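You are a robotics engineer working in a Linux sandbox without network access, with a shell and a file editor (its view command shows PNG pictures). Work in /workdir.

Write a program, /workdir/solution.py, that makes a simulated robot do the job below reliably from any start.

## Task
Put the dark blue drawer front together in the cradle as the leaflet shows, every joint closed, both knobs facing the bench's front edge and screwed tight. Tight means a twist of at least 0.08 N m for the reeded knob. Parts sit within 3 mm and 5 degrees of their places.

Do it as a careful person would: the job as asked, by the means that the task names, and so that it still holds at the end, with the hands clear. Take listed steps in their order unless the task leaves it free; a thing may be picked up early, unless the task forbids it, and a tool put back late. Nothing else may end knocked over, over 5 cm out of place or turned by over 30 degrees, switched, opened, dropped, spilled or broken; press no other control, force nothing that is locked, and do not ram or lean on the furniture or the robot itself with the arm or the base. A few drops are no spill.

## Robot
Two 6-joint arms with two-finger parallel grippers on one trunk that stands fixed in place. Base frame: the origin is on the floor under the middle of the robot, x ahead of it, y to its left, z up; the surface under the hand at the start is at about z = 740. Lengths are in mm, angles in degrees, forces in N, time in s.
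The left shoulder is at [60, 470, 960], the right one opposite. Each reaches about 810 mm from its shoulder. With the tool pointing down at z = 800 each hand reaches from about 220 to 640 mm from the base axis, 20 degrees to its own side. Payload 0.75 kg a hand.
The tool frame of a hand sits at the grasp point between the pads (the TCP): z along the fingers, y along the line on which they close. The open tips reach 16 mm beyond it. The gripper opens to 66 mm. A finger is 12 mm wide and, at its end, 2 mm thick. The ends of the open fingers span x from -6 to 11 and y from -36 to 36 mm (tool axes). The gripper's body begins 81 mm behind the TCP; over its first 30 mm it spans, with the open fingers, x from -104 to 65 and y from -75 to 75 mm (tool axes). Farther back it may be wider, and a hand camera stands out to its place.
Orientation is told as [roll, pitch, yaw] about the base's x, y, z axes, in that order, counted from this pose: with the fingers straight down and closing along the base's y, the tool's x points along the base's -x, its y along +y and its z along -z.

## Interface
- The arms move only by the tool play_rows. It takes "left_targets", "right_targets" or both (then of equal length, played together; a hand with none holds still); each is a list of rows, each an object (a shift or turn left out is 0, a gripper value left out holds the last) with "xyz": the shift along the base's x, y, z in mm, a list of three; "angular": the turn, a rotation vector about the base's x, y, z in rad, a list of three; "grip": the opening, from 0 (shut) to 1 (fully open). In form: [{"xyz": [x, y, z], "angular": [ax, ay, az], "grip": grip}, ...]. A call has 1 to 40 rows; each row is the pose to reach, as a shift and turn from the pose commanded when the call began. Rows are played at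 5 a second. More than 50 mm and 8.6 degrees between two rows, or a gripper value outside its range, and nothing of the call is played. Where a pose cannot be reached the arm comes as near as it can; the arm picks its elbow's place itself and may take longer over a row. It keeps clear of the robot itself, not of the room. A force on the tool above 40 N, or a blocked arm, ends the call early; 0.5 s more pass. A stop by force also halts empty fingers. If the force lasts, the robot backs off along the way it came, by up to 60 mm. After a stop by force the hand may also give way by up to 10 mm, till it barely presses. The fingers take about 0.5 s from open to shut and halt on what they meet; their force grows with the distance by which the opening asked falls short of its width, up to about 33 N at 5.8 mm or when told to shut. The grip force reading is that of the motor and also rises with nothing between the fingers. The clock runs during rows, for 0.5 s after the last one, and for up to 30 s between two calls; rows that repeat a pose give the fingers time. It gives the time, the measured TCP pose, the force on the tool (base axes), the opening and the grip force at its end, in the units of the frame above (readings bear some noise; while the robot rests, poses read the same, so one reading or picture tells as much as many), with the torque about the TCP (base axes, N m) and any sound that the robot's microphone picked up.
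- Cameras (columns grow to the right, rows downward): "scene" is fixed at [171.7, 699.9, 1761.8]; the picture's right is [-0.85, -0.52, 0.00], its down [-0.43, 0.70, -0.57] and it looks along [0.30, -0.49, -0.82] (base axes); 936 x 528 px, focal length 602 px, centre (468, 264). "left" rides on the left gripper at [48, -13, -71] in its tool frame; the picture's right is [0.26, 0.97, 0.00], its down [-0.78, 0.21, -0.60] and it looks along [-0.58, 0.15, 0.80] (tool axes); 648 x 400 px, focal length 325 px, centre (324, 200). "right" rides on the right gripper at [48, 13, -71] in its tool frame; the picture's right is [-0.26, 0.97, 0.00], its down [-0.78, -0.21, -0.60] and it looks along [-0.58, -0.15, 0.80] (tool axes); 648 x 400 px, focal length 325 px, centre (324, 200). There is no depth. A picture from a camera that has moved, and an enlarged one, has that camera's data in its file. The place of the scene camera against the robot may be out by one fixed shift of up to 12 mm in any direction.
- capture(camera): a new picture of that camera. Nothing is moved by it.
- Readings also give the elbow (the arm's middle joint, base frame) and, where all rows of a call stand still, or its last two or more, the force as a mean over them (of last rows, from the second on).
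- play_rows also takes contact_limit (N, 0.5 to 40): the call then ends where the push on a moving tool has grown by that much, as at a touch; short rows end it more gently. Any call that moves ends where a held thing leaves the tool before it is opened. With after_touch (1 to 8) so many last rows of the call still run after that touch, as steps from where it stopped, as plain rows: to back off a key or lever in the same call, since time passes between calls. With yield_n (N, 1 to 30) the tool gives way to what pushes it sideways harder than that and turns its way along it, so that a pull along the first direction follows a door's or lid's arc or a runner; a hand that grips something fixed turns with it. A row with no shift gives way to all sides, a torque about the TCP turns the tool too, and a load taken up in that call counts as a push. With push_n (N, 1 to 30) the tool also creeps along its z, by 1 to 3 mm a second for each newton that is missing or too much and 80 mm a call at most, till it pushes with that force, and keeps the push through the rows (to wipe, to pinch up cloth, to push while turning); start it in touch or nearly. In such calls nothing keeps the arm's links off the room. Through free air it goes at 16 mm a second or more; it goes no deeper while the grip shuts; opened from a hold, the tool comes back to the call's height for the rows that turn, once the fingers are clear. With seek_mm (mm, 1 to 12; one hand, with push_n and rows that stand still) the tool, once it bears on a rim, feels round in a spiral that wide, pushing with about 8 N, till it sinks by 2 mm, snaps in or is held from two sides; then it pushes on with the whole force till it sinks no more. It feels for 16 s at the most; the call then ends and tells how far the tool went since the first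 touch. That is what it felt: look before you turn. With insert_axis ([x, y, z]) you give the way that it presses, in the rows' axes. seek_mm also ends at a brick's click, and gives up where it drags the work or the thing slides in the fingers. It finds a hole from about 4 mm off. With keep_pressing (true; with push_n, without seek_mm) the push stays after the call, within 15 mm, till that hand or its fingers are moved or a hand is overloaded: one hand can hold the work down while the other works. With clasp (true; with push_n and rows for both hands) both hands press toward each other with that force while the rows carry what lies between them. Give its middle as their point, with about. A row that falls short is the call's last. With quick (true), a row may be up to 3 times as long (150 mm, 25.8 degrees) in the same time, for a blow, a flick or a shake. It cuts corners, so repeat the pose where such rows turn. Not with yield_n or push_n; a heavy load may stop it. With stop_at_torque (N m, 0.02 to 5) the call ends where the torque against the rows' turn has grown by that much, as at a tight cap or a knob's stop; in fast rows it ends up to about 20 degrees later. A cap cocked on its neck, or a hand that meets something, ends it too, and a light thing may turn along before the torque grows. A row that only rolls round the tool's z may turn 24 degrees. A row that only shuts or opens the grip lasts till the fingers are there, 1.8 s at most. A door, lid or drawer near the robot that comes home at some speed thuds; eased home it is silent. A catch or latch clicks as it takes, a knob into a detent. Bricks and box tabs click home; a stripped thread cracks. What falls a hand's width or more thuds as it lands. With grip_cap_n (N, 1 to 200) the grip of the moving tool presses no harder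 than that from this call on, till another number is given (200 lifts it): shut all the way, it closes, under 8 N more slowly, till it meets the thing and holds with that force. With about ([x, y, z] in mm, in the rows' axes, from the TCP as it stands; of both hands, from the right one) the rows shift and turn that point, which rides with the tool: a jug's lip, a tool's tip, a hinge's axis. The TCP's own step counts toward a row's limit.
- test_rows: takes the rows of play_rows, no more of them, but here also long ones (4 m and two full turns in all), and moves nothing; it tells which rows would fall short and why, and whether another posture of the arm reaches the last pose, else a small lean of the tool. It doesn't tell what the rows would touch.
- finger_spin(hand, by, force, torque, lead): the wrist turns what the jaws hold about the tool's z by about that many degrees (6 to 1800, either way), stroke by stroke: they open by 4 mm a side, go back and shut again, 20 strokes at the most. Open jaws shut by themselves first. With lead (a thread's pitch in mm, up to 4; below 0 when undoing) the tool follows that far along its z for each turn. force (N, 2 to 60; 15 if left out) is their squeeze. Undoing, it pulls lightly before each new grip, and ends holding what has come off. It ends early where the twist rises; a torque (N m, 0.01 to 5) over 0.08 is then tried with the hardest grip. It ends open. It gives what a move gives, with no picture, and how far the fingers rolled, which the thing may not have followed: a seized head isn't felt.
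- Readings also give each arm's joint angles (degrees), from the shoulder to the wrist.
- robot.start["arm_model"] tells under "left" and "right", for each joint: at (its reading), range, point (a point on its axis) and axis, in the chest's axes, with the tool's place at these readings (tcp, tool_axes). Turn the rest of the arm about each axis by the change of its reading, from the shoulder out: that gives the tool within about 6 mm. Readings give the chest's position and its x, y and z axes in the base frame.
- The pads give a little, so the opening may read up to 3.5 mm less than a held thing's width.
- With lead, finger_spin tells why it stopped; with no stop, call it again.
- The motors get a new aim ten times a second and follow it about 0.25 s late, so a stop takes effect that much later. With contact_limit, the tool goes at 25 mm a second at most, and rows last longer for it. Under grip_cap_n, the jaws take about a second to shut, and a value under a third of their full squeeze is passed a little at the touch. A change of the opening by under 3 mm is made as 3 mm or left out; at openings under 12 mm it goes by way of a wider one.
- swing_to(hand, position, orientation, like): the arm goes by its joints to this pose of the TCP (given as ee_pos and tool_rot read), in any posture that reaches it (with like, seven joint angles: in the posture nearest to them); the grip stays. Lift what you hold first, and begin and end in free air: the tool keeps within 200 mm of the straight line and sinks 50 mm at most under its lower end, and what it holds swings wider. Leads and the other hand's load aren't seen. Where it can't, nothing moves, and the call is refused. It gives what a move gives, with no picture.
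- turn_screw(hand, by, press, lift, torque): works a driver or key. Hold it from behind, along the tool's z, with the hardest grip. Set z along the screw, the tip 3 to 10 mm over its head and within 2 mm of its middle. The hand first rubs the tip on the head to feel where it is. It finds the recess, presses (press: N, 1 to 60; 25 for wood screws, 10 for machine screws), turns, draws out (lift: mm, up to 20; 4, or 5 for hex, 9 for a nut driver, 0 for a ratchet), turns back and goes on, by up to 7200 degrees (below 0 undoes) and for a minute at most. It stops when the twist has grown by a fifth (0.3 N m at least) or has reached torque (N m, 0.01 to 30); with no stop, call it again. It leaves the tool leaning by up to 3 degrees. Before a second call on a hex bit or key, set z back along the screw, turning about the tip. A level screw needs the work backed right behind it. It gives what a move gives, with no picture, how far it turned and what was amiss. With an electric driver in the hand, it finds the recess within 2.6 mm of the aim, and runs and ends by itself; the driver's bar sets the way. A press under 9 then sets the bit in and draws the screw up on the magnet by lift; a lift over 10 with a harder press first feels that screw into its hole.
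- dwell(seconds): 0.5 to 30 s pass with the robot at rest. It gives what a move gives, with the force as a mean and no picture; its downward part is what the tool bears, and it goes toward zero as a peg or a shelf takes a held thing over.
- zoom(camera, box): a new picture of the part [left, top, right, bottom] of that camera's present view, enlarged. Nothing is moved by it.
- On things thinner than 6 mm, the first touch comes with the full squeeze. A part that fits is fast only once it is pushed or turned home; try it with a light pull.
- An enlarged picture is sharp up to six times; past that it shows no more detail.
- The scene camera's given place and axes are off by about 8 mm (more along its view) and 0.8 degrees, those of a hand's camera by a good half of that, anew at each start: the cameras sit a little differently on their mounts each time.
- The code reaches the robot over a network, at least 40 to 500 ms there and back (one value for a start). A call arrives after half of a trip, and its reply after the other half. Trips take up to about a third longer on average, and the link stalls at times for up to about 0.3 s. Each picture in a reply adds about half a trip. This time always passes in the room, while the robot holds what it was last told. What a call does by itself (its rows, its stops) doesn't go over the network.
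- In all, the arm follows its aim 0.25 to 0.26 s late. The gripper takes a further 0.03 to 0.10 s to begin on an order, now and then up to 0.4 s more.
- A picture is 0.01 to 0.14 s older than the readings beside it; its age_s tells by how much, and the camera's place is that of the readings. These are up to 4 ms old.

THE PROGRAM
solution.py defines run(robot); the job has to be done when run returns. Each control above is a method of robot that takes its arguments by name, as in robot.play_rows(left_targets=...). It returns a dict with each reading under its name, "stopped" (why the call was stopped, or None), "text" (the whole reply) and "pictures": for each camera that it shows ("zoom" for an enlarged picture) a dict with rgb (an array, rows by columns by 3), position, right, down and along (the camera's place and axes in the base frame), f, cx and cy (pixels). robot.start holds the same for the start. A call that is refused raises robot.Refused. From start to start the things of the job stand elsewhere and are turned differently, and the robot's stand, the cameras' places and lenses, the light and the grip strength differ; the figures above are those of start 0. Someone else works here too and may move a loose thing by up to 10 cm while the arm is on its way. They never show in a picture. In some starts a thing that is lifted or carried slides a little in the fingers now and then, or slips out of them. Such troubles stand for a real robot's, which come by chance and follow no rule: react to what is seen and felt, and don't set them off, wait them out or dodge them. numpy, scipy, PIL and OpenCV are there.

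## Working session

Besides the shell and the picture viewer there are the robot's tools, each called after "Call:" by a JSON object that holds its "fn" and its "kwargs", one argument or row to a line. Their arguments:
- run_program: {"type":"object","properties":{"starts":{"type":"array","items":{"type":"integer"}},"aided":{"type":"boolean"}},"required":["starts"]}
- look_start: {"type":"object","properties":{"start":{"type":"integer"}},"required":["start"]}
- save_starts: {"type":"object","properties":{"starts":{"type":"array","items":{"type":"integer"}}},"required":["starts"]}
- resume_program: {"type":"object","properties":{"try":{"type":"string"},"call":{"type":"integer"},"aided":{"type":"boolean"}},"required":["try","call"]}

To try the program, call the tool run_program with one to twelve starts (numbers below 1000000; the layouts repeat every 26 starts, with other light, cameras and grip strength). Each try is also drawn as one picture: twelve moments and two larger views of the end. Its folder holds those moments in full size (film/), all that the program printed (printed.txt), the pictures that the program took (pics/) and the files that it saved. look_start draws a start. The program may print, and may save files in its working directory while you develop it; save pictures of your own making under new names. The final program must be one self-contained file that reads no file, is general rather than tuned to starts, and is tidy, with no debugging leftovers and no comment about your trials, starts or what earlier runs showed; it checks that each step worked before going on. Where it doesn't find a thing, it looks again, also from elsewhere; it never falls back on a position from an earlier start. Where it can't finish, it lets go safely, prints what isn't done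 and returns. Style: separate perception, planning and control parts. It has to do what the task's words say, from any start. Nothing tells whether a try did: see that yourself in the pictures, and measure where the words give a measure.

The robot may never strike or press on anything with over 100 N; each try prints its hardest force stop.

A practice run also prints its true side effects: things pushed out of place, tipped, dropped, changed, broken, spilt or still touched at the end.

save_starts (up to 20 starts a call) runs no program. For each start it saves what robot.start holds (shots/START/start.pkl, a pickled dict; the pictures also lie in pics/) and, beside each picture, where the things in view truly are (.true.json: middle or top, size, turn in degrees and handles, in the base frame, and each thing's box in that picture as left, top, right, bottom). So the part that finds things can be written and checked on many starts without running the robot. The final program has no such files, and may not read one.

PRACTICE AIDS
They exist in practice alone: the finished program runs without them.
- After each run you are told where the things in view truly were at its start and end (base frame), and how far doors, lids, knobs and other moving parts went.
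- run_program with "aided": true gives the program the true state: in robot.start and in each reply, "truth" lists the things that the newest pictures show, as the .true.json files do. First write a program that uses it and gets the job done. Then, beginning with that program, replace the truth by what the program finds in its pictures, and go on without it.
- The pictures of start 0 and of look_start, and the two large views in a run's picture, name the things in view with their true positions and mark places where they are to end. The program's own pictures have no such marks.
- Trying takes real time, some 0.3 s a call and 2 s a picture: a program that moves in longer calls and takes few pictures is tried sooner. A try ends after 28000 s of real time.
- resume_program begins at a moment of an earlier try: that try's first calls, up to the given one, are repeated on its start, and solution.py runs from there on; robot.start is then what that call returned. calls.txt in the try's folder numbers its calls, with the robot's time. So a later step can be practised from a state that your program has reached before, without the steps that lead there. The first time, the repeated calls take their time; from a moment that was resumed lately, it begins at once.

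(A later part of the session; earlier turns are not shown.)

```bash
cd /workdir && cat dev/f_scene.py
```

```text
# ======================================================================================
# Perception: the scene as it is known
# ======================================================================================


class Thing:
    """A thing of the job. It lies loose, is held by a hand, or is placed in the cradle."""

    def __init__(self, name, family, kind):
        self.name, self.family, self.kind, self.frame = name, family, kind, Frame(name)
        self.holder, self.grasp, self.placed = None, None, False
        self.grooves, self.identified = {}, family not in ("rail", "upright")


class Scene:
    """The things, the arms' true postures and the cameras' true places."""

    NUMBERS = {"rail": 2, "panel": 2, "upright": 3, "cradle": 1, "knob": 2}
    SCENE_CAMERA = spread(0.8, (10, 10, 16))
    PROOF = {"rail": 0.65, "panel": 0.65, "upright": 0.65, "cradle": 0.65, "knob": 0.52}

    def __init__(self, start):
        self.belief, self.things, self.fallen = Belief(), [], set()
        self.names, self.balances = itertools.count(), {}
        self.tools, self.opening, self.q = {}, {}, {}
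        for hand in SIDE:
            self.belief.put(hand, np.zeros(13), ToolFrame.ERRORS)
            self.belief.put(hand + " play", np.zeros(6), ToolFrame.PLAY)
            self.belief.put(hand + " camera", nominal_mount(hand), spread(0.4, (2.8, 2.8, 4.5)))
            self.tools[hand] = ToolFrame(hand, hand + " play", joint_angles(hand, tool_reading(start, hand)), 0)
        self.belief.put("scene camera", camera_reading(start["pictures"]["scene"]), self.SCENE_CAMERA)

    def read(self, q, opening):
        """Takes in the arms' readings."""
        self.opening = dict(opening)
        for hand, tool in self.tools.items():
            travel = np.abs(q[hand] - tool.q)
            if travel.max() > 0.2 * DEG:
                self.belief.fade(tool.play, np.exp(-travel / (8 * DEG) - travel.max()), ToolFrame.PLAY)
                self.belief.loosen(hand, 0.02 * np.sqrt(min(travel.max(), 1)) * ToolFrame.ERRORS)
            tool.q, tool.torques = q[hand], Posture(hand, q[hand]).weight_torques(*self.load(hand))

    @property
    def cradle(self):
        return next((thing for thing in self.things if thing.kind is CRADLE), None)

    def held(self, hand):
        return next((thing for thing in self.things if thing.holder == hand), None)

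    def load(self, hand):
        thing = self.held(hand)
        return (thing.kind.mass, self.belief.values[thing.name][:3, 3]) if thing else (0.0, np.zeros(3))

    def pose(self, thing):
        return self.belief.pose(thing.frame)

    def tool(self, hand):
        return self.belief.pose(self.tools[hand])

    def camera(self, name):
        return Frame(name + " camera", self.tools.get(name))

    def readings_for(self, hand, tool):
        """The joint readings at which the tool truly has this pose; None if it is out of reach."""
        q = joint_angles(hand, shifted(tool, -self.belief.values[hand][10:]))
        if q is None:
            return None
        return q - self.tools[hand].slack(self.belief.values, Posture(hand, q).weight_torques(*self.load(hand)))

    def loose(self, family=None):
        return [t for t in self.things if not (t.placed or t.holder) and family in (None, t.family)]

    def missing(self):
        return [family for family, number in self.NUMBERS.items()
                if sum(thing.family == family for thing in self.things) < number]

    def add(self, family, kind, T, sigma):
        thing = Thing(f"{family} {next(self.names)}", family, kind)
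        self.belief.put(thing.name, T, sigma)
        self.things.append(thing)
        return thing

    def remove(self, thing):
        """Forgets a thing, and whatever sits on it."""
        for child in [t for t in self.things if t.frame.parent is thing.frame]:
            self.remove(child)
        if thing.holder or thing.placed:
            self.fallen.add(thing.family)
        self.things.remove(thing)
        self.belief.drop(thing.name)

    def turn(self, thing, by):
        """Gives a held thing other axes, in which it looks the same."""
        self.belief.turn(thing.name, by)
        thing.grasp = thing.grasp.turned(inverse(by))

    def attach(self, thing, parent, T, sigma):
        thing.frame.parent = parent
        self.belief.put(thing.name, T, sigma)

    def hold(self, hand, thing, grasp):
        """Notes that a hand has shut on a thing, which squares it and centres it between the pads."""
        T = self.belief.relative(thing.frame, self.tools[hand])[0]
        closing, spot = T[:3, :3] @ grasp.tool[:3, 1], apply(T, grasp.tool[:3, 3])
        if thing.kind is KNOB or grasp.swivels:
            closing, spot = unit(EY - T[1, 0] * T[:3, 0]), apply(T, grasp.tool[0, 3] * EX)
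        square = rotation(cross(closing, EY))
        T = pose(square @ T[:3, :3], square @ (T[:3, 3] - spot) + spot * (1, 0, 1))
        thing.holder, thing.grasp, thing.placed = hand, grasp, False
        self.attach(thing, self.tools[hand], T, spread((1.2, 1.5, 1.2), (1.5, 0.8, 1.5), T[:3, :3].T))

    def let_go(self, thing):
        """Notes that a thing now rests on the bench."""
        thing.holder = thing.grasp = None
        self.attach(thing, None, self.pose(thing), spread(1, 1.2))

    def seat(self, thing, base, offset):
        """Notes that a thing now sits in its joint on another, though perhaps not quite home."""
        thing.holder, thing.grasp, thing.placed = None, None, True
        self.attach(thing, base.frame, offset, spread(0.6, (0.5, 0.7, 2.5)))

    def sway(self):
        """Notes that the front may have leant over in its cradle, and its parts a little in their joints."""
        def lean(things, degrees, height):
            twist, values = degrees * DEG * np.r_[EY, cross(height * EZ, EY)], self.belief.values
            self.belief.loosen_together({t.name: np.linalg.solve(twists(values[t.name]), twist) for t in things})

        for rail in [t for t in self.things if t.placed and t.frame.parent is self.cradle.frame]:
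            parts = [t for t in self.things if t.frame.parent is rail.frame]
            rocking, play = (3.0, 0.25) if any(part.kind is RAIL for part in parts) else (1.2, 0.6)
            lean([rail], rocking, PLATE + 10)
            for group in [parts] + [[part] for part in parts]:
                lean(group, 0.6 * play, RAIL_HEIGHT / 2 - 5)
            for part in parts:
                self._flatten(part, play)

    def _flatten(self, part, play):
        """Takes a part of the front to lie in the plane of the bottom rail, but for some degrees of play."""
        T = self.belief.values[part.name]
        flat = pose(rotation(cross(T[:3, 0] * T[0, 0], EX)) @ T[:3, :3], T[:3, 3] * (0, 1, 1))
        self.belief.loosen(part.name, play * spread((0, 0.3, 0.5), (0.6, 0, 0)))
        self.belief.observe(part.frame, part.frame.parent, flat, play * spread((200, 1.5, 1.5), (2.5, 200, 200)))

    # Views

    def robot_bodies(self, tools):
        bodies = []
        for hand, tool in tools.items():
            posture = Posture(hand, tool.q)
            bodies += [(Fixed(pose(None, side * self.opening[hand] / 2 * EY), tool), shape)
                       for side, shape in FINGERS.items()]
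            bodies += [(tool, HAND_BODY), (Fixed(posture.fore_frame), FOREARM_BODY),
                       (Fixed(posture.upper_frame), UPPER_ARM_BODY)]
        return bodies + [(None, ROBOT_BASE), (None, BENCH_TOP)]

    def view(self, camera, raw, zoomed=False, lasting=False):
        """A view of a new picture. A lasting one stays valid when the arms have moved on."""
        picture = Picture(raw, self.balances.get(camera) if zoomed else None)
        self.balances[camera] = picture.balance
        tools = self.tools
        if lasting:
            tools = {hand: ToolFrame(hand, tool.play, tool.q, tool.torques) for hand, tool in tools.items()}
            if camera in tools:
                tools[camera].play = f"past play {next(self.names)}"
                self.belief.put(tools[camera].play, np.zeros(6), ToolFrame.PLAY)
        return View(picture, Frame(camera + " camera", tools.get(camera)), self.robot_bodies(tools))

    def forget_views(self):
        for name in [name for name in self.belief.values if name.startswith("past play")]:
            self.belief.drop(name)

    def bodies(self):
        return [(thing.frame, thing.kind.shape) for thing in self.things]

    def fit(self, views, things, sweep=True):
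        bodies = self.bodies()
        return Fit(self.belief, [view.with_bodies(bodies) for view in views], [t.frame for t in things]).run(sweep)

    def place_camera(self, hand, view):
        """Finds where a hand's camera truly sits, from the fingers that it sees."""
        fingers = [frame for frame, shape in view.bodies
                   if shape in FINGERS.values() and frame.parent is view.camera.parent]
        name = hand + " camera"
        for scale in (1.0, 0.3):
            self.belief.put(name, self.belief.values[name], scale * spread(0.4, (2.8, 2.8, 4.5)))
            fit = Fit(self.belief, [view], fingers, 12).run()
            fit.accept()
        self.belief.loosen(name, spread(0.1, 0.3))
        return min(fit.support(finger)[0] for finger in fingers) > 0.5

    def track(self, views, watched):
        """Takes in some views; returns those of the watched things that they don't show where they should be."""
        rest = [thing for thing in self.things if thing not in watched]
        fit = self.fit(views, rest)
        found, expected = fit.total()
        if found >= 0.5 * expected:
            fit.accept()
            for thing in [thing for thing in self.loose() if thing in rest]:
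                share, count = fit.support(thing.frame)
                if share < 0.25 and 20 < count < found and not self._follow(views, thing):
                    self.remove(thing)
        return [thing for thing in watched if not self._follow(views, thing)]

    def _follow(self, views, thing):
        """Finds a thing again that may have slid a little, slid by more, or been turned."""
        before, usual = self.belief.state(), None
        best = (0.35 if thing.holder else 0.5, None)
        for start, size, handicap, enough in list(self._guesses(thing)):
            if best[0] > enough:
                break
            self.belief.values[thing.name] = before[0][thing.name] @ start
            self.belief.loosen(thing.name, self._slide_doubt(thing, size))
            fit = self.fit(views, [thing])
            found, expected = fit.counts[thing.frame]
            usual = expected if usual is None else usual
            score = found / max(expected, usual, 1) - handicap * (1 + 30 / (found + 10))
            score -= np.clip(0.003 * (fit.surprise() - 20), 0, 0.12)
            if usual <= 8:
                score = bool(thing.holder or thing.placed) - handicap
            if score > best[0]:
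                fit.accept()
                best = (score, self.belief.state())
            self.belief.restore(before)
        self.belief.restore(best[1] or before)
        return bool(best[1])

    def _guesses(self, thing):
        """Where a thing may be: a move in its axes, a doubt, a handicap, and the score that makes the guess needless."""
        yield np.eye(4), 0.4, 0, 1
        yield np.eye(4), 5, 0.045, 0.93
        if thing.kind is PANEL and (thing.grasp.swivels if thing.holder else not thing.placed):
            yield pose(rot_x(np.pi / 2)), 5, 0.06, 0.91
        if thing.kind is KNOB and thing in self.loose():
            T = self.pose(thing)
            yield from ((inverse(T) @ there, 4, 0.07, 0.78) for there in tumbled(KNOB, T))
            return
        pivots = [pose(R) for R in (rot_z(np.pi / 2), np.eye(3), rot_x(np.pi / 2))]
        if thing.holder:
            pivots = [inverse(self.belief.values[thing.name])] + pivots[:thing.grasp.swivels]
        for angle, pivot in itertools.product((15, -15, 30, -30, 45, -45)[:6 if thing.holder else 2], pivots):
            yield pivot @ pose(rot_y(angle * DEG)) @ inverse(pivot), 5, 0.15, 0.6

    def _slide_doubt(self, thing, size):
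        if not thing.holder:
            rolls = thing.kind is KNOB and not thing.placed
            turn, shift = ((0.2, 0.2, 2), (1, 1, 0.2)) if rolls else ((0.4, 0.4, 1), 1)
            return size * spread(turn, shift, self.pose(thing)[:3, :3].T)
        root = spread((0.3 * size, size, 0.3 * size), (size, 0.2 * size, size), self.belief.values[thing.name][:3, :3].T)
        rocks = thing.kind is KNOB
        return np.c_[root, spread(size * np.array([2 * thing.grasp.swivels, rocks, rocks]), 0)]

    # Telling parts apart

    @staticmethod
    def narrow_face(thing, side):
        """A narrow long face of a rail or upright: its normal and a grid of points across and along it."""
        normal, along = (side * EZ, 130 * EY) if thing.family == "rail" else (side * EY, 40 * EZ)
        return normal, 22.5 * normal + np.arange(-8, 9)[:, None, None] * EX + np.linspace(-1, 1, 15)[:, None] * along

    def read_grooves(self, view, thing):
        """Notes for each narrow face that the view shows well whether it has the dark stripe of a groove."""
        T, camera = self.pose(thing), self.belief.pose(view.camera)
        placed = [(self.belief.pose(frame), shape) for frame, shape in self.bodies() + view.bodies]
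        for side in (-1, 1):
            normal, points = self.narrow_face(thing, side)
            pixels, depth = view.picture.pixels(camera, apply(T, points))
            lips = pixels[[0, -1]].reshape(-1, 2)
            met = first_hits(camera[:3, 3], view.picture.rays(camera, lips), placed)[0]
            shown = ((np.abs(met - depth[[0, -1]].ravel()) < 2) & view.picture.shows(lips, 2)).reshape(2, -1).all(0)
            sight = apply(inverse(T), camera[:3, 3]) - points[8]
            shown &= (np.abs(sight[:, 0]) < 1.6 * sight @ normal) & (np.linalg.norm(pixels[0] - pixels[-1], axis=1) > 11)
            if shown.sum() >= 4:
                profile = view.picture.read(pixels[:, shown])[..., 0].mean(1)
                dip = min(profile[k] / min(profile[1:k].max(), profile[k + 1:-1].max()) for k in range(4, 13))
                thing.grooves.setdefault(side, []).append(dip)

    def grooved(self, thing, side):
        """Whether a narrow face has a groove; None if that isn't known."""
        dip = np.median(thing.grooves.get(side, [0.6]))
        return None if 0.5 < dip < 0.7 else bool(dip < 0.6)

    def identify(self):
        """Settles each rail's and upright's kind and which way round it lies; returns the faces still to be seen."""
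        unseen = []
        for thing in self.loose("rail") + self.loose("upright"):
            faces = {side: self.grooved(thing, side) for side in (-1, 1)}
            kinds = [t.kind for t in self.things if t.family == "upright" and t is not thing and t.identified]
            one_groove = thing.family == "rail" or MUNTIN in kinds or False in faces.values()
            if thing.identified:
                continue
            if thing.family == "upright" and (all(faces.values()) or kinds.count(STILE) == 2):
                thing.kind, thing.identified = MUNTIN, True
            elif one_groove and faces[-1] != faces[1]:
                thing.kind, thing.identified = RAIL if thing.family == "rail" else STILE, True
                if faces[-1] or faces[1] is False:
                    self.belief.turn(thing.name, HALF_TURN_X)
            else:
                unseen += [(thing, side) for side in (-1, 1) if faces[side] is None or faces[-1] is faces[1] is False]
                continue
            return self.identify()
        return unseen

    # Finding things

    def bench_map(self, views):
        sights = []
        for view in views:
            camera = self.belief.pose(view.camera)
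            placed = [(self.belief.pose(frame), shape) for frame, shape in view.bodies + self.bodies()
                      if shape is not BENCH_TOP and shape is not CRADLE.shape]
            sights.append((view.picture, camera, silhouette(view.picture, camera, placed)))
        return BenchMap(sights)

    def relax(self, share):
        """Forgets a share of what is known of the cameras and of where things are."""
        for hand in SIDE:
            self.belief.loosen(hand, share * ToolFrame.ERRORS)
        self.belief.loosen("scene camera", share * self.SCENE_CAMERA)
        for thing in self.things:
            if thing.frame.parent is None:
                self.belief.loosen(thing.name, share * self._rest_doubt(thing.family, self.pose(thing), 5, 12))

    def align(self, view):
        """Corrects a camera's pose by the things known so far; False if it belies them, None if it shows too little."""
        fit = self.fit([view], self.things)
        found, expected = fit.total()
        if found < max(0.65 * expected, 25):
            return None if expected < 40 else False
        fit.accept()
        self.relax(0.1)
        return True

    def survey(self, views):
        """Finds what is missing. Takes in each view as soon as known things tie it to the others, or else on trust."""
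        tied, rest = [], sorted(views, key=lambda view: view.camera.parent is not None)
        while rest:
            verdicts = {view: self.align(view) for view in rest}
            blank = [view for view in rest if verdicts[view] is None]
            fresh = [view for view in rest if verdicts[view]] or blank[:1 if self.missing() else None]
            if not fresh:
                break
            tied, rest = tied + fresh, [view for view in rest if view not in fresh]
            self._refit(tied)
            self.discover(tied if self.things else fresh)
        self._refit(tied)
        if self.missing():
            self.discover(tied, thorough=True)
            self._refit(tied)
        self._review(tied)
        return tied

    def start_over(self):
        """Forgets the loose things, an empty cradle, and what they have taught about the cameras."""
        for thing in self.loose():
            self.remove(thing)
        if self.things == [self.cradle]:
            self.remove(self.cradle)
        self.relax(1.0)

    def _review(self, views):
        """Seeks anew each part that the views bear out poorly; it stays as it was unless it turns up with a better fit."""
        fit = self.fit(views, self.things, False)
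        for thing in [thing for thing in self.things if thing.kind is not CRADLE and not thing.holder]:
            share, count = fit.support(thing.frame)
            if thing in self.things and count > 10 and share < (0.4 if thing.placed else self.PROOF[thing.family] + 0.25):
                things, state = list(self.things), self.belief.state()
                self.remove(thing)
                self._refit(views)
                self.discover(views, thorough=thing.placed or thing.family in self.fallen)
                again = self._refit(views)
                shares = [again.support(t.frame)[0] for t in self.loose(thing.family) if t not in things]
                if max(shares, default=0) < share + 0.05:
                    self.things = things
                    self.belief.restore(state)

    def _refit(self, views):
        """Fits everything anew to some views, and forgets the loose things that they don't bear out."""
        self.relax(0.5 * bool(self.things))
        fit = self.fit(views, self.things, False)
        wide = Fit(self.belief, fit.views, fit.wanted).reach_out().run(False)
        fit = max(fit, wide, key=lambda fit: fit.total()[0])
        fit.accept()
        for thing in self.loose():
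            share, count = fit.support(thing.frame)
            if share < self.PROOF[thing.family] + 0.05 and count > 8 or not self._on_bench(thing.kind, self.pose(thing)):
                self.remove(thing)
        return fit

    def discover(self, views, thorough=False):
        """Looks for all missing things in some views, the large ones first; if thorough, also for tumbled ones."""
        for family in self.missing():
            while family in self.missing():
                best = (self.PROOF[family], None)
                for kind, T, slant in self._candidates(self.bench_map(views), family, thorough):
                    for turn in (0, np.pi / 2) if kind is PANEL else (0,):
                        best = max(best, self._try(views, family, kind, T @ pose(rot_x(turn)), slant), key=lambda b: b[0])
                    if best[0] > 0.93:
                        break
                if best[1] is None:
                    break
                self._adopt(views[0].camera, family, *best[1:])

    def _candidates(self, bench, family, thorough):
        """Kinds and poses that a missing thing may have, the likeliest first, each with the doubt of its slant."""
        matches = sorted(((score, pattern.kind, T) for pattern in PATTERNS[family]
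                          for score, T in bench.match(pattern, 3) if score > pattern.least), key=lambda match: -match[0])
        yield from ((kind, T, 0) for _, kind, T in matches)
        for slant in [1] * (family == "knob" and family in self.fallen) + [5] * (thorough and family != "cradle"):
            yield from ((kind, there, slant) for _, kind, T in matches[:3] for there in tumbled(kind, T))

    @staticmethod
    def _rest_doubt(family, T, turn, shift, slant=0):
        tilt, up = np.maximum({"panel": (5, 6), "cradle": (0.02, 0.05)}.get(family, (0.5, 0.5)), slant)
        return spread((tilt, tilt, turn), (shift, shift, up), T[:3, :3].T)

    def _try(self, views, family, kind, T, slant):
        """How well a thing fits the views when it lies about like this: a score, its kind, pose and doubt."""
        before = self.belief.state()
        self.belief.cov *= 0.02
        turn = 10 if kind is KNOB else 2.5 + slant / 2
        thing = self.add(family, kind, T, self._rest_doubt(family, T, turn, 3.5 + slant / 3, slant))
        fit = self.fit(views, [thing]).run(False)
        fit.accept()
        share, count = fit.support(thing.frame)
        T, doubt = self.pose(thing), np.linalg.cholesky(self.belief.doubt(thing.frame))
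        self.things.remove(thing)
        self.belief.restore(before)
        score = share * count / (count + 2) - 0.03 * np.sqrt(slant)
        possible = self._on_bench(kind, T) and (kind is CRADLE or not self._occupied(kind, T))
        return score * possible, kind, T, doubt

    def _adopt(self, camera, family, kind, T, doubt):
        """Takes in a new thing, whose pose is known as that camera sees it."""
        thing = self.add(family, kind, T, self._rest_doubt(family, T, 15, 80))
        thing.placed = kind is CRADLE
        self.belief.observe(thing.frame, camera, inverse(self.belief.pose(camera)) @ T,
                            np.c_[2 * doubt, spread((3, 3, 0), (0, 0, 30), T[:3, :3].T)])
        self._lay_flat(thing)

    @staticmethod
    def _on_bench(kind, T):
        return apply(T, kind.probes)[:, 0].mean() > BENCH_FRONT - 3

    def _occupied(self, kind, T):
        """Whether a part at this pose would have its core in another one, or reach well into the cradle."""
        def inside(points, thing, blocks, depth):
            points = apply(inverse(self.pose(thing)) @ T, points)
            return any((np.abs(points - centre) < half - depth).all(1).any() for centre, half in blocks)

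        core = (kind.probes + kind.blocks[0][0]) / 2
        return any(inside(kind.probes, thing, CRADLE.blocks, 5) if thing.kind is CRADLE
                   else inside(core, thing, thing.kind.blocks[:1], 0) for thing in self.things)

    def _lay_flat(self, thing):
        """Takes a part that lies nearly flat on the bench to lie exactly so."""
        T = self.pose(thing)
        up = np.round(T[2, :3])
        if T[2, :3] @ up > np.cos(1.5 * DEG) and np.abs(up).sum() == 1:
            flat = pose(rotation(cross(T[:3, :3] @ up, EZ)) @ T[:3, :3], T[:3, 3])
            height = apply(flat, thing.kind.probes)[:, 2].min() - BENCH_Z
            if abs(height) < 2.5:
                self.belief.observe(thing.frame, None, shifted(flat, -height * EZ),
                                    spread((0.2, 0.2, 40), (50, 50, 0.3), T[:3, :3].T))
```

```bash
cd /workdir && cat dev/j_skills.py
```

```text
# ======================================================================================
# Control: taking, passing on and fitting parts
# ======================================================================================


class Fitter(Hands):
    """The skills of the job. Each checks its outcome and raises a Setback if that is wrong."""

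    PADS = np.array([(0, 0, 12), (0, 0, -12), (0, 12, 0)], float)
    KNOB_CLEAR, LIGHT_GRIP, FIRM_GRIP = 39.0, 8, 14
    STEADYING_PUSH, LEANING_PUSH, LEAN_BACK = 12.0, 1.0, 16.0
    SNUG_TWIST, LASTING_TWIST, TIGHT_TWIST = 0.1, 0.17, 0.27

    def find(self, cameras, thing, focus=None):
        """Measures where a thing is, from the cameras named; those but the first are enlarged to the focus."""
        self.expect([self.view(camera, focus if k else None) for k, camera in enumerate(cameras)], thing)

    def grasp_of(self, thing):
        return thing.grasp.measured(self.scene.belief.values[thing.name])

    def close_on(self, hand, thing, grasp, cameras):
        """From the end of the grasp's way in: goes in by sight and shuts the fingers."""
        scene = self.scene
        self.find(cameras, thing)
        self.glide(hand, grasp.approach(scene.pose(thing))[1])
        self.find(cameras, thing)
        try:
            tool = grasp.approach(scene.pose(thing))[0]
            self.glide(hand, tool, stride=7)
            self.settle(hand, tool, self.PADS, 1.3, tries=3)
            self.grip(hand, 0)
            if gap(scene.tool(hand), tool)[0] > 7:
                raise Setback(f"the hand doesn't get to the {thing.family}")
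            if not grasp.width - 4.2 < scene.opening[hand] < grasp.width + 2.5:
                raise Lost(thing)
        except Setback:
            self.open_and_leave(hand, grasp, scene.pose(thing))
            raise

    def open_and_leave(self, hand, grasp, T):
        self.grip(hand, grasp.opening)
        tools = grasp.approach(T)
        start = self.scene.tool(hand)
        self.glide(hand, *(shifted(start, tool[:3, 3] - tools[0][:3, 3]) for tool in tools[1:]), stride=8)

    def pick(self, thing, option):
        hand, grasp = option.arm.hand, option.grasp
        self.travel(option.arm, grasp.opening)
        self.close_on(hand, thing, grasp, [hand])
        self.scene.hold(hand, thing, grasp.squared or grasp)
        self.sync()
        self.glide(hand, shifted(self.scene.tool(hand), 45 * EZ), stride=9)
        self.find([hand], thing)

    def pass_on(self, thing, meeting):
        """Hands a part to the other hand."""
        scene, giver, taker, grasp = self.scene, thing.holder, other(thing.holder), meeting.grasp
        self.travel(meeting.arm)
        self.find([giver], thing)
        self.travel(self.arm(taker).reaching(grasp.approach(scene.pose(thing))[2], 6 * DEG), grasp.opening)
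        self.close_on(taker, thing, grasp, [taker, giver])
        given, T = self.grasp_of(thing), scene.pose(thing)
        scene.hold(taker, thing, grasp)
        self.open_and_leave(giver, given, T)
        self.find([taker, giver], thing)

    def lay_down(self, thing, option):
        scene, hand = self.scene, thing.holder
        self.travel(self.arm(hand).reaching(shifted(option.pose @ option.grasp.tool, 45 * EZ), 6 * DEG))
        for height in (8, 0):
            scene.track([self.view(hand)], [thing])
            self.glide(hand, shifted(option.pose @ self.grasp_of(thing).tool, (height - 1) * EZ), stride=8, free=height > 0)
        self.ease(hand)
        grasp = self.grasp_of(thing)
        scene.let_go(thing)
        self.open_and_leave(hand, grasp, scene.pose(thing))
        self.find([hand], thing)

    # Fitting a part into its slot

    def aim(self, slot, thing, lift, nudge=0.0, roll=0.0):
        """The tool's pose with the held part so far from home, shifted by the nudge and turned round the way in."""
        T = slot.socket(self.scene.pose) @ shifted(slot.raised(lift), nudge) @ pose(rot_x(roll))
        return T @ self.grasp_of(thing).tool

    def offsets(self, slot, thing, nudge=0.0):
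        """How far the part's leading points are from home: along the way in, and aside from it; and its turn."""
        T, points = inverse(slot.socket(self.scene.pose)) @ self.scene.pose(thing), slot.leading_points()
        ways = apply(T, points) - apply(slot.offset, points) - nudge
        lifts = -ways @ slot.way
        return lifts, np.linalg.norm(ways + lifts[:, None] * slot.way, axis=1), gap(T, slot.offset)[1]

    def joint_points(self, slot, lift):
        """Points that show the part's leading end and what it goes into."""
        base = self.scene.pose(slot.base.thing)
        return np.vstack([apply(base @ slot.raised(lift + more), slot.leading_points()) for more in (0, 10)])

    def watch(self, hand, slot, grasp, anew=False):
        """Puts the free hand's camera where it sees the joint, or sees it from a new side; returns the cameras to use."""
        arm, base, points = self.arm(hand), self.scene.pose(slot.base.thing), self.joint_points(slot, slot.depth + 6)
        tools = [base @ slot.raised(lift) @ grasp.tool for lift in (0, slot.depth / 2, slot.depth)]
        tools += grasp.approach(base @ slot.offset)[1:]
        tools += [base @ slot.offset @ pose(rot_x(roll)) @ grasp.tool for roll in slot.rolls]
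        avoid = [there for tool in tools if (there := arm.reaching(tool, np.pi))]
        if anew:
            across = 1.6 * unit(points.mean(0) - self.scene.belief.pose(self.scene.camera(other(hand)))[:3, 3])
        elif len(slot.guides) == 3:
            across = EX
        else:
            across = unit(points.mean(0) - (tools[2] @ self.scene.belief.values[hand + " camera"])[:3, 3])
        goal = self.viewpoint(other(hand), points, avoid, across=across)
        if not goal:
            self.park(other(hand))
            return [hand, "scene"]
        self.travel(goal, FULL_OPENING)
        return [hand, other(hand)]

    def line_up(self, slot, thing, entry, nudge, cameras):
        """Brings the part's leading end, by sight, just short of an entry."""
        for attempt in range(6):
            points = apply(self.scene.belief.values[thing.name], slot.leading_points())
            self.settle(thing.holder, self.aim(slot, thing, entry + 3.5, nudge), points, 0.7, slot.way)
            self.scene.sway()
            self.find(cameras, thing, self.joint_points(slot, entry))
            lifts, aside, angle = self.offsets(slot, thing, nudge)
            if aside.max() < 0.9 + 0.2 * attempt and angle < (1.5 + 0.3 * attempt) * DEG and lifts.max() < entry + 7:
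                return

    def push(self, slot, thing, lift, nudge, force):
        """Moves the part on to so far from home, and presses there with a force."""
        way = self.scene.pose(slot.base.thing)[:3, :3] @ slot.way
        self.press(thing.holder, self.aim(slot, thing, lift, nudge), force * way)
        return self.offsets(slot, thing)[0]

    def step_in(self, slot, thing, entry, nudge):
        """Takes the part gently a little past an entry."""
        if self.push(slot, thing, entry - 4.5, nudge, 0).max() > entry - 2.5:
            self.push(slot, thing, entry - 4.5, nudge, 3)

    def push_home(self, slot, thing, force):
        """Pushes the part to its stop, harder where it sticks, and presses it there with a force."""
        lift, extra = self.offsets(slot, thing)[0].mean(), 0
        while extra < 15:
            target = max(lift - 16, slot.stop)
            before, lift = lift, self.push(slot, thing, target, 0, extra + force * (target == 0)).mean()
            if lift < slot.stop + 2:
                break
            extra += 5 * (before - lift < 2)

    def draw_back(self, slot, thing, lift):
        """Draws a held part straight back till it is so far from home."""
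        way = self.scene.pose(slot.base.thing)[:3, :3] @ slot.way * (self.offsets(slot, thing)[0].min() - lift)
        self.glide(thing.holder, shifted(self.scene.tool(thing.holder), way), stride=8)

    def look_round(self, slot, thing, entry, cameras):
        """Puts less trust in what is known, and looks at a joint from where the cameras are and from a new side."""
        self.scene.relax(0.3)
        self.find(cameras, thing, self.joint_points(slot, entry))
        cameras[:] = self.watch(thing.holder, slot, self.grasp_of(thing), anew=True)
        self.find(cameras, thing, self.joint_points(slot, entry))

    def enter(self, slot, thing, cameras):
        """Takes a held part as far into its slot as it goes without being turned, and looks after each step."""
        tries, pushes, entry = dict.fromkeys(slot.entries, 0), 0, slot.depth
        while True:
            self.scene.sway()
            self.find(cameras, thing, self.joint_points(slot, entry))
            lift = self.offsets(slot, thing)[0].max()
            entry = max((entry for entry in slot.entries if lift > entry - 1.8), default=0)
            if pushes and lift < slot.stop + 2 + 0.6 * pushes:
                return
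            if pushes == 3 or entry and tries[entry] == len(slot.nudges(entry)):
                raise Setback(f"the {slot.title} won't go in")
            if entry:
                if tries[entry] == 2:
                    self.look_round(slot, thing, entry, cameras)
                nudge = slot.nudges(entry)[tries[entry]]
                tries[entry] += 1
                self.line_up(slot, thing, entry, nudge, cameras)
                self.step_in(slot, thing, entry, nudge)
            else:
                pushes += 1
                self.push_home(slot, thing, 5 * pushes)

    def stand_up(self, slot, thing, cameras):
        """Brings a rail that is home and still held, and the front with it, to where it belongs in the cradle."""
        scene, hand = self.scene, thing.holder
        self.ease(hand)
        for attempt in range(3):
            home = slot.nominal(scene.pose(scene.cradle))
            if abs(apply(inverse(home), scene.pose(thing)[:3, 3])[0]) < 1 + 0.4 * attempt:
                break
            self.settle(hand, home @ self.grasp_of(thing).tool, self.PADS, 0.6, EZ)
            scene.sway()
            self.find(cameras, thing)

    def fit(self, slot, thing, cameras):
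        """Brings a part that is held before or in its slot home, and lets go of it.

        If that fails it is drawn back, but for a knob that is well on its stud and may have caught the thread.
        """
        scene, hand = self.scene, thing.holder
        try:
            self.enter(slot, thing, cameras)
            if slot.kind is KNOB:
                self.glide(hand, *(self.aim(slot, thing, slot.stop, roll=roll) for roll in slot.rolls), stride=25, free=False)
            elif slot.kind is RAIL:
                self.stand_up(slot, thing, cameras)
        except Setback:
            inside = self.offsets(slot, thing)[0].mean() < min(slot.entries) - 4
            if self.grips(hand) and not (inside and slot.kind is KNOB):
                self.draw_back(slot, thing, slot.depth + 14)
                raise
            if not inside:
                raise
        grasp, T = self.grasp_of(thing), scene.pose(thing)
        scene.seat(thing, slot.base.thing, inverse(scene.pose(slot.base.thing)) @ slot.socket(scene.pose) @ slot.raised(slot.stop))
        slot.thing = thing
        self.ease(hand)
        self.open_and_leave(hand, grasp, T)
        scene.sway()
        self.find(cameras, thing)
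        if slot.kind is not KNOB:
            self.check_home(slot)

    def check_home(self, slot):
        lifts, aside, angle = self.offsets(slot, slot.thing)
        if lifts.mean() > 2.5 or lifts.max() > 4 or aside.max() > 8 or angle > 6 * DEG:
            raise Setback(f"the {slot.title} isn't home")
        self.scene.belief.observe(slot.thing.frame, slot.base.thing.frame, slot.offset, spread((0.3, 1.5, 0.7), (2.5, 0.6, 0.5)))
        slot.fast = True

    def insert(self, slot, thing, put):
        """Takes a held part to its slot and puts it in."""
        hand = thing.holder
        self.scene.turn(thing, inverse(put.turn))
        self.travel(put.arm)
        self.find([hand], thing)
        self.glide(hand, self.aim(slot, thing, slot.depth + 12))
        self.fit(slot, thing, self.watch(hand, slot, self.grasp_of(thing)))

    def reseat(self, slot):
        """Takes hold of a part that doesn't sit right in its slot, and brings it home."""
        thing = slot.thing
        option = Planner(self.space(), thing, slot).regrasp()
        if not option:
            raise Setback(f"the {slot.title} is out of reach")
        hand = option.arm.hand
        self.travel(option.arm, option.grasp.opening)
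        cameras = self.watch(hand, slot, option.grasp)
        self.close_on(hand, thing, option.grasp, cameras)
        self.scene.hold(hand, thing, option.grasp)
        slot.thing = None
        self.sync()
        self.fit(slot, thing, cameras)

    # Screwing a knob tight

    def centre_on(self, hand, slot):
        """Measures a knob on its stud and puts the open fingers round it; returns how far it is from home."""
        scene, knob = self.scene, slot.thing
        self.grip(hand, self.KNOB_CLEAR)
        scene.sway()
        scene.belief.loosen(knob.name, spread((0, 0.7, 0.7), (1, 0.3, 0.3)))
        self.find([hand], knob)
        axes = axes_from(scene.pose(slot.base.thing)[:3, 0], scene.tool(hand)[:3, 1])
        self.settle(hand, pose(axes, apply(scene.pose(knob), -KNOB_GRIP * EX)), self.PADS, 0.9)
        return self.offsets(slot, knob)[0].mean()

    def twist(self, hand, moves, squeeze):
        """Rolls and grips as told, and returns the twist at the end. After a stop, the front is held down anew."""
        stopped = self.arms.twist(hand, moves, squeeze)
        torque = self.arms.torque(hand)
        self.sync()
        if stopped and self.steadying:
            self.press(self.steadying, self.scene.tool(self.steadying), -self.STEADYING_PUSH * EZ)
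        return torque

    def run_down(self, hand, start, end, strokes):
        """Turns a knob by some light strokes while the hand stays centred; returns their number, and if it got stiff."""
        centre = self.scene.tool(hand)[:3, 3]
        for count in range(1, strokes + 1):
            torque = self.twist(hand, [(self.KNOB_CLEAR, start), (0, end)], self.LIGHT_GRIP)
            stiff = torque > self.SNUG_TWIST or self.scene.opening[hand] < 20
            if stiff or np.linalg.norm(self.scene.tool(hand)[:3, 3] - centre) > 2.5:
                break
        return count, stiff

    def feel_home(self, hand, start, end):
        """Turns a knob by one stroke in short pieces; True as soon as it gets stiff."""
        self.twist(hand, [(self.KNOB_CLEAR, start), (0, start)], self.FIRM_GRIP)
        for angle in np.linspace(start, end, int(abs(end - start) / (22 * DEG)) + 2)[1:]:
            before = self.scene.tool(hand)[:3, 3]
            torque = self.twist(hand, [(0, angle)], self.FIRM_GRIP)
            jump = np.linalg.norm(self.scene.tool(hand)[:3, 3] - before)
            if torque > self.SNUG_TWIST + 0.02 or jump > 1.8 or self.scene.opening[hand] < KNOB_WIDTH - 4:
                return True
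        return False

    def pull_tight(self, hand, start):
        """Turns a knob on by small steps with the hardest grip; True once it bears a twist that shows it tight."""
        torques = []
        self.twist(hand, [(self.KNOB_CLEAR, start)], HARDEST_GRIP)
        for angle in np.arange(1, 10) * 1.1 * DEG:
            torques.append(self.twist(hand, [(0, start + SIDE[hand] * angle)], HARDEST_GRIP))
            if self.scene.opening[hand] < KNOB_WIDTH - 6 or len(torques) > 3 and max(torques[-2:]) < self.SNUG_TWIST:
                return False
            if len(torques) > 1 and torques[-2] > self.SNUG_TWIST and torques[-1] > self.TIGHT_TWIST:
                return True
        return np.mean(torques[-5:]) > self.LASTING_TWIST

    def screw(self, hand, slot):
        """Screws the knob that the hand is at down its stud and tight. The longer it is stiff, the less its look counts."""
        strokes, stiffness, lift = 0, 0, self.centre_on(hand, slot)
        start, end = self.space().stroke(self.arm(hand))
        lead = PITCH * max(abs(end - start) / (2 * np.pi), 0.1)
        while strokes * lead < 3 * THREAD:
            if lift < (1.5 + stiffness if stiffness else 0.7) and self.pull_tight(hand, start):
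                slot.fast = True
                return
            if lift > THREAD - 0.3:
                self.grip(hand, 0)
                self.glide(hand, self.scene.tool(hand) @ pose(None, min(lift - THREAD + 2, 3) * EZ), free=False)
            free = min(int((lift - 1.5) / lead), 5)
            count, stiff = self.run_down(hand, start, end, free) if free > 0 else (1, self.feel_home(hand, start, end))
            strokes, stiffness, lift = strokes + count, stiff * (stiffness + 1), self.centre_on(hand, slot)
        raise Setback(f"the {slot.title} doesn't get tight")

    def steady(self, option, rail, cameras):
        """Takes hold of the top rail, stands the front upright and holds it down."""
        scene, hand = self.scene, option.arm.hand
        self.travel(option.arm, option.grasp.opening)
        scene.sway()
        self.close_on(hand, rail.thing, option.grasp, cameras)
        self.steadying = hand
        target = tool = rail.nominal(scene.pose(scene.cradle)) @ option.grasp.tool
        self.settle(hand, tool, self.PADS, 0.8, EZ)
        for _ in range(3):
            self.press(hand, target, -self.STEADYING_PUSH * EZ)
            miss = (scene.tool(hand) - tool)[:3, 3] * (1, 1, 0)
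            if np.linalg.norm(miss) < 1.2:
                break
            target = shifted(target, -miss)
        scene.sway()

    def release(self, option, rail):
        """Takes the steadying hand off the top rail, and leaves the front upright.

        One finger leans the front back, so that its foot slides up to the front cheeks, and lets it down gently.
        """
        hand, grasp, home = option.arm.hand, option.grasp, rail.nominal(self.scene.pose(self.scene.cradle))
        self.steadying = None
        try:
            self.ease(hand)
            self.grip(hand, grasp.opening)
            self.press(hand, shifted(home @ grasp.tool, self.LEAN_BACK * EX), self.LEANING_PUSH * EX, stride=3)
            self.glide(hand, home @ grasp.tool, stride=2)
        finally:
            self.open_and_leave(hand, grasp, home)
        self.scene.sway()

    def straighten(self, rail):
        """Stands the front upright by the middle of its top rail."""
        holder = cheapest(rail_hold(self.space(), rail.thing, hand, self.room.middle) for hand in SIDE)
        if not holder:
            raise Setback(f"the {rail.title} is out of reach")
        try:
            self.steady(holder, rail, [holder.arm.hand, other(holder.arm.hand)])
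        finally:
            if self.steadying:
                self.release(holder, rail)

    def tighten(self, slot, rail):
        """Screws a knob tight that sits on its stud, while the other hand steadies the front if it can."""
        scene, knob = self.scene, slot.thing
        turner, holder = screwing(self.space(), slot, rail.thing, scene.pose(scene.cradle))
        if not turner:
            raise Setback(f"the {slot.title} is out of reach")
        hand = turner.arm.hand
        self.travel(turner.arm, self.KNOB_CLEAR)
        try:
            if holder:
                self.steady(holder, rail, [other(hand), hand])
                if np.abs(self.arm(hand).q - turner.arm.q).max() > 5 * DEG:
                    self.travel(turner.arm, self.KNOB_CLEAR)
            self.find([hand], knob)
            self.glide(hand, turner.grasp.approach(scene.pose(slot.base.thing) @ slot.raised(THREAD))[1])
            try:
                self.screw(hand, slot)
            finally:
                T = scene.pose(knob)
                self.open_and_leave(hand, turner.grasp.measured(inverse(scene.tool(hand)) @ T), T)
        finally:
            if self.steadying:
                self.release(holder, rail)
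```

```bash
cd /workdir && cat dev/k_job.py dev/h_drive.py
```

```text
# ======================================================================================
# Control: the job
# ======================================================================================


class Job(Fitter):
    """Follows the leaflet's steps."""

    PIECES_OF_WORK, SETBACKS, CORRECTIONS = 70, 16, 3

    def __init__(self, robot):
        super().__init__(robot)
        self.steps = assembly()
        self.slots, self.top = [slot for step in self.steps[1:] for slot in step], self.steps[-2][0]
        self.failures = self.reseatings = self.straightenings = 0
        self.stale, self.faults, self.moved = False, [], set()
        for hand in SIDE:
            self.scene.place_camera(hand, self.scene.view(hand, robot.start["pictures"][hand]))

    def take_stock(self):
        """Finds every thing's place, and which way round it lies."""
        if self.stale or self.scene.missing():
            self.stale = False
            self.survey()
        self.identify()

    def strike_out(self):
        """Opens the slots again whose parts are gone from them."""
        self.steps[0][0].thing = self.scene.cradle
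        for slot in self.slots:
            if slot.thing not in self.scene.things:
                slot.thing, slot.fast = None, False

    def move_aside(self, thing, slot=None):
        """Lays a held part down where it can be taken for a slot, or else where it is out of the way."""
        space, cradle = self.space(), self.scene.pose(self.scene.cradle)
        if not slot:
            space = built(space, [slot for slot in self.slots if slot.kind is not KNOB], cradle)
        option = Planner(space, thing, slot).resting_place(thing.holder, self.grasp_of(thing), self.is_bare)
        if not option:
            raise Setback(f"there is no room to lay the {thing.family} down")
        self.moved.add(thing)
        self.lay_down(thing, option)

    def clear_away(self, things):
        """Moves the first of some loose parts that can be taken out of the way; False if none can."""
        for thing in things:
            option = Planner(self.space(), thing).best_pick()
            if option:
                self.pick(thing, option)
                self.move_aside(thing)
                return True
        return False

    def fill(self, slots):
        """Fills one of some slots, unless a part first has to be moved away that they would shut in."""
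        scene, space, kind = self.scene, self.space(), slots[0].kind
        trapped = [thing for thing in scene.loose()
                   if thing not in self.moved and shut_in(space, thing, slots, scene.pose(scene.cradle))]
        parts = [thing for thing in trapped if thing.kind is kind][:1]
        stuck = [thing for thing in trapped if thing not in parts]
        if self.clear_away(stuck):
            return
        parts = parts or [thing for thing in scene.loose() if thing.kind is kind]
        options = [Option(option.cost, option.arm, option.grasp, slot=slot, thing=thing)
                   for slot, thing in itertools.product(slots, parts)
                   if (option := Planner(space, thing, slot).best_pick())]
        choice = cheapest(options)
        if stuck or not choice:
            if self.clear_away(part for thing in stuck or parts for part in obstacles(space, thing)):
                return
        if not choice:
            self.room.widen()
            raise Setback(f"no part for the {slots[0].title} can be taken")
        self.pick(choice.thing, choice)
        self.deliver(choice.thing, sorted(slots, key=lambda slot: slot is not choice.slot))

    def deliver(self, thing, slots):
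        """Puts a held part into one of some slots, if need be by the other hand, or else lays it down."""
        slots = [slot for slot in slots if slot.kind is thing.kind and not slot.thing]
        for _ in range(2):
            planners = [Planner(self.space(), thing, slot) for slot in slots]
            for planner in planners:
                put = planner.put(thing.holder, self.grasp_of(thing), STRETCH)
                if put:
                    return self.insert(planner.slot, thing, put)
            meeting = next(filter(None, (planner.handover(thing.holder, self.grasp_of(thing)) for planner in planners)), None)
            if not meeting:
                break
            self.pass_on(thing, meeting)
        self.move_aside(thing, *slots[:1])

    def next_slots(self):
        """The slots of the first step that aren't done."""
        return next(filter(None, ([slot for slot in step if not slot.fast] for step in self.steps[1:])), [])

    def inspect(self):
        """Looks at the front from both ends; returns the slots that gape, those out of place, and its top's lean in mm."""
        scene, slots = self.scene, [slot for slot in self.slots if slot.thing]
        cradle = scene.pose(scene.cradle)
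        for hand, s in SIDE.items():
            points = apply(cradle, list(itertools.product([-12], (-60 * s, -180 * s), (35, 120, 200))))
            goal = self.viewpoint(hand, points, facing=unit((-1, -1.2 * s, 0.7)), nearest=220)
            self.travel(goal, FULL_OPENING) if goal else self.park(hand)
        for slot in slots:
            scene.belief.loosen(slot.thing.name, spread(0.4, 0.6))
        scene.sway()
        self.expect([self.view(hand) for hand in SIDE], self.top.thing)
        cradle, gaping, astray = scene.pose(scene.cradle), [], []
        for slot in slots:
            distance, angle = gap(scene.pose(slot.thing), slot.nominal(cradle))
            if slot.kind is RAIL and self.offsets(slot, slot.thing)[0].max() > 2.2:
                gaping.append(slot)
            if distance > (3 if slot.kind is RAIL else 4) or angle > 5 * DEG:
                astray.append(slot)
        return gaping, astray, abs(apply(inverse(cradle), scene.pose(self.top.thing)[:3, 3])[0])

    def check_front(self):
        """Inspects the front, and corrects what can be corrected; it is then inspected again."""
        gaping, astray, lean = self.inspect()
        if gaping and self.reseatings < self.CORRECTIONS:
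            self.reseatings += 1
            self.top.fast = False
        elif (astray or lean > 2) and not self.next_slots() and self.straightenings < self.CORRECTIONS:
            self.straightenings += 1
            self.straighten(self.top)
        else:
            self.faults = gaping + astray

    def advance(self):
        """Does the next piece of work; returns whether there is none left."""
        self.strike_out()
        for hand in SIDE:
            if self.scene.held(hand):
                self.deliver(self.scene.held(hand), self.next_slots() if self.failures < 3 else [])
                return False
        slots = self.next_slots()
        slack = next((slot for slot in slots if slot.thing), None)
        if self.stale or self.scene.missing() or self.scene.identify():
            self.take_stock()
        elif self.faults is None and self.top.fast:
            self.check_front()
        elif slack and slack.kind is KNOB:
            self.faults = None
            self.tighten(slack, self.top)
        elif slack:
            self.reseat(slack)
        elif slots:
            self.fill(slots)
        else:
            return True
        return False

    def recover(self, trouble):
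        """Forgets what has turned out to be wrong; after two failures in a row, all is looked over again."""
        print(f"Setback: {trouble}")
        self.failures += 1
        self.stale = self.failures > 1
        for hand in filter(self.scene.held, SIDE):
            self.grip(hand, 0)
            if not self.grips(hand):
                self.scene.remove(self.scene.held(hand))
        if isinstance(trouble, Lost) and trouble.thing in self.scene.loose():
            self.scene.remove(trouble.thing)
        self.sync()

    def attempt(self, work):
        """Does some work and returns its result, or None after a setback."""
        try:
            return work()
        except (Setback, self.robot.Refused, np.linalg.LinAlgError) as trouble:
            self.recover(trouble)
            return None

    def carry_out(self):
        setbacks = 0
        for _ in range(self.PIECES_OF_WORK):
            finished = self.attempt(self.advance)
            if finished is None:
                setbacks += 1
            else:
                self.failures = 0
            if finished or setbacks == self.SETBACKS:
                break
        for thing in filter(None, map(self.scene.held, SIDE)):
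            self.attempt(lambda: self.move_aside(thing))
        for hand in 2 * list(SIDE):
            self.attempt(lambda: self.park(hand))

    def report(self):
        undone = [slot.title for slot in self.slots if not slot.fast or slot in (self.faults or [])]
        if undone:
            return "Not done: " + ", ".join(undone)
        return "The drawer front is done." if self.faults is not None else "Not done: the last check"


def run(robot):
    job = Job(robot)
    job.carry_out()
    print(job.report())


# ======================================================================================
# Control: driving the soft arms
# ======================================================================================


class Drive:
    """Turns wanted joint readings into commands. It learns the arm's sag and friction as it goes.

    Rows count from a commanded pose that the robot doesn't tell, so that is estimated too.
    """

    STIFFNESS = np.array([43, 265, 227, 10.4, 37, 10.4])
    SMALLEST_MOVE = np.array([0.03, 0.03, 0.04, 0.1, 0.08, 0.12]) * DEG

    def __init__(self, hand, q):
        self.hand, self.q, self.load = hand, q, (0.0, np.zeros(3))
        self.sag = np.array([0.23, 0.07, 0.75, 0.4]) * DEG
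        self.friction = np.array([0.19, 1.0, 0.45, 0.18, 0.27, 0.21]) * DEG
        self.cov = np.diag(np.r_[np.zeros(6), np.array([0.05, 0.04, 0.4, 0.4]) * DEG, 0.15 * self.friction] ** 2)
        self.forget_aim(q)

    def forget_aim(self, q):
        """Takes the command to be the one that would leave the arm at q."""
        self.q, self.way = q, np.zeros(6)
        self.aim = self.command(q, self.way)
        self.cov[:6, :] = self.cov[:, :6] = 0
        self.cov[:6, :6] = np.diag(np.r_[np.full(3, 2 * DEG), np.full(3, 12)] ** 2)
        self.learn(q)

    def droop(self, q):
        posture = Posture(self.hand, q)
        own = posture.weight_torques()
        return np.r_[0, self.sag, 0] * own + (posture.weight_torques(*self.load) - own) / self.STIFFNESS

    def command(self, q, way):
        return Posture(self.hand, q - self.droop(q) + self.friction * way).tool

    def commands(self, path):
        """The poses to command for a path of joint readings, pushing each joint the way it has to go."""
        poses, rest, way = [], self.q, np.zeros(6)
        for q in path:
            moves = np.abs(q - rest) > self.SMALLEST_MOVE
            way, rest = np.where(moves, np.sign(q - rest), way), np.where(moves, q, rest)
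            poses.append(self.command(q, way))
        self.way = way
        return poses

    def lead(self, q, force, point):
        """How far beyond q the joints must be sent to press with a force (N) at a point."""
        return Posture(self.hand, q).twists().T @ np.r_[cross(point, force), force] / 1000 / self.STIFFNESS

    def learn(self, q):
        """Takes in where the joints came to rest in free air."""
        aimed = joint_angles(self.hand, self.aim)
        travel, self.q = np.abs(q - self.q).max(), q
        if aimed is None:
            return
        self.cov[:6, :6] += np.diag(np.r_[np.full(3, 0.1 * DEG), np.full(3, 0.3)] ** 2) * (1 + 6 * min(travel, 0.5))
        posture = Posture(self.hand, aimed)
        errors = twists(posture.tool)
        errors[3:, 3:] = np.eye(3)
        rates = np.c_[np.linalg.lstsq(posture.twists(), errors, rcond=1e-6)[0],
                      np.diag(posture.weight_torques())[:, 1:5], -np.diag(self.way)]
        noise = np.where(self.way != 0, 0.06 * DEG, 0.7 * self.friction)
        gain = self.cov @ rates.T @ np.linalg.inv(rates @ self.cov @ rates.T + np.diag(noise ** 2))
        step = gain @ (q - aimed - self.droop(q) + self.friction * self.way)
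        self.cov = self.cov - gain @ rates @ self.cov
        self.aim = pose(self.aim[:3, :3] @ rotation(step[:3]), self.aim[:3, 3] + step[3:6])
        self.sag, self.friction = self.sag + step[6:10], np.maximum(self.friction + step[10:], 0.05 * DEG)


class Arms:
    """The robot's two arms: plays paths of joint readings and keeps the latest readings."""

    ROW_SHIFT, ROW_TURN, ROW_ROLL, ROWS, CALL_TURN = 49.0, 8.4 * DEG, 23 * DEG, 40, 140 * DEG
    SHORT = "out of reach"

    def __init__(self, robot):
        self.robot = robot
        self.take(robot.start)
        self.drives = {hand: Drive(hand, self.q[hand]) for hand in SIDE}

    def take(self, reply):
        self.reply = reply
        self.q = {hand: joint_angles(hand, tool_reading(reply, hand)) for hand in SIDE}
        for hand, q in self.q.items():
            if q is None:
                self.q[hand] = np.delete(reply[hand + "_joint angles"], 2) * DEG
        self.opening = {hand: reply[hand + "_grip_width"] for hand in SIDE}
        return reply

    def follow(self, paths, openings=None, free=True, **options):
        """Plays a path for each hand named; returns why it was stopped, or None."""
        stopped = self.play({hand: self.drives[hand].commands(path) for hand, path in paths.items()},
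                            openings, **options)
        if free and not stopped:
            for hand in paths:
                self.drives[hand].learn(self.q[hand])
        return stopped

    def play(self, commands, openings=None, **options):
        """Commands a list of poses for each hand named, in rows that are short enough."""
        count = max(map(len, commands.values()))
        steps = [{hand: self.drives[hand].aim for hand in commands}]
        for k in range(count):
            last, step = steps[-1], {hand: poses[min(k, len(poses) - 1)] for hand, poses in commands.items()}
            size = max(np.max(np.divide(gap(last[hand], step[hand]), (self.ROW_SHIFT, self.ROW_TURN)))
                       for hand in step)
            pieces = int(size) + 1
            steps += [{hand: blend(last[hand], step[hand], n / pieces) for hand in step}
                      for n in range(1, pieces + 1)]
        del steps[0]
        while steps:
            chunk = list(itertools.takewhile(
                lambda step: all(gap(self.drives[hand].aim, step[hand])[1] < self.CALL_TURN for hand in step),
                steps[:self.ROWS]))
            del steps[:len(chunk)]
            rows = {hand + "_targets": [self._row(hand, step[hand], (openings or {}).get(hand)) for step in chunk]
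                    for hand in commands}
            stopped = self._call(chunk[-1], **rows, **options)
            if stopped:
                return stopped
        return None

    def twist(self, hand, moves, squeeze):
        """Makes some moves, each an opening and then an angle of the last joint; returns why it was stopped, or None."""
        drive, rows, rolled = self.drives[hand], [], 0.0
        start = joint_angles(hand, drive.aim)[5]
        for opening, angle in moves:
            goal = SIDE[hand] * (angle - start)
            rows += [{"angular": (roll * drive.aim[:3, 2]).tolist(), "grip": opening / FULL_OPENING}
                     for roll in np.linspace(rolled, goal, int(abs(goal - rolled) / self.ROW_ROLL) + 2)]
            rolled = goal
        stopped = self._call({hand: drive.aim @ pose(rot_z(rolled))}, **{hand + "_targets": rows}, grip_cap_n=squeeze)
        drive.q = self.q[hand]
        return stopped

    def torque(self, hand):
        """The twist that a hand bears about its tool's z, clockwise, in N m."""
        return -np.dot(self.reply[hand + "_wrist_torque"], tool_reading(self.reply, hand)[:3, 2])

    def _call(self, aims, **arguments):
        """Plays rows that end at the aims. A stop leaves both arms commanded to stay where they are."""
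        reply = self.take(self.robot.play_rows(**arguments))
        stopped = reply["stopped"] or (self.SHORT if self.SHORT in reply["text"] else None)
        for hand, drive in self.drives.items():
            drive.aim = aims.get(hand, drive.aim)
            if reply["stopped"] or stopped and hand in aims:
                drive.forget_aim(self.q[hand])
        return stopped

    def _row(self, hand, target, opening):
        aim = self.drives[hand].aim
        row = {"xyz": (target[:3, 3] - aim[:3, 3]).tolist(),
               "angular": rotation_vector(target[:3, :3] @ aim[:3, :3].T).tolist()}
        if opening is not None:
            row["grip"] = float(np.clip(opening / FULL_OPENING, 0, 1))
        return row
```

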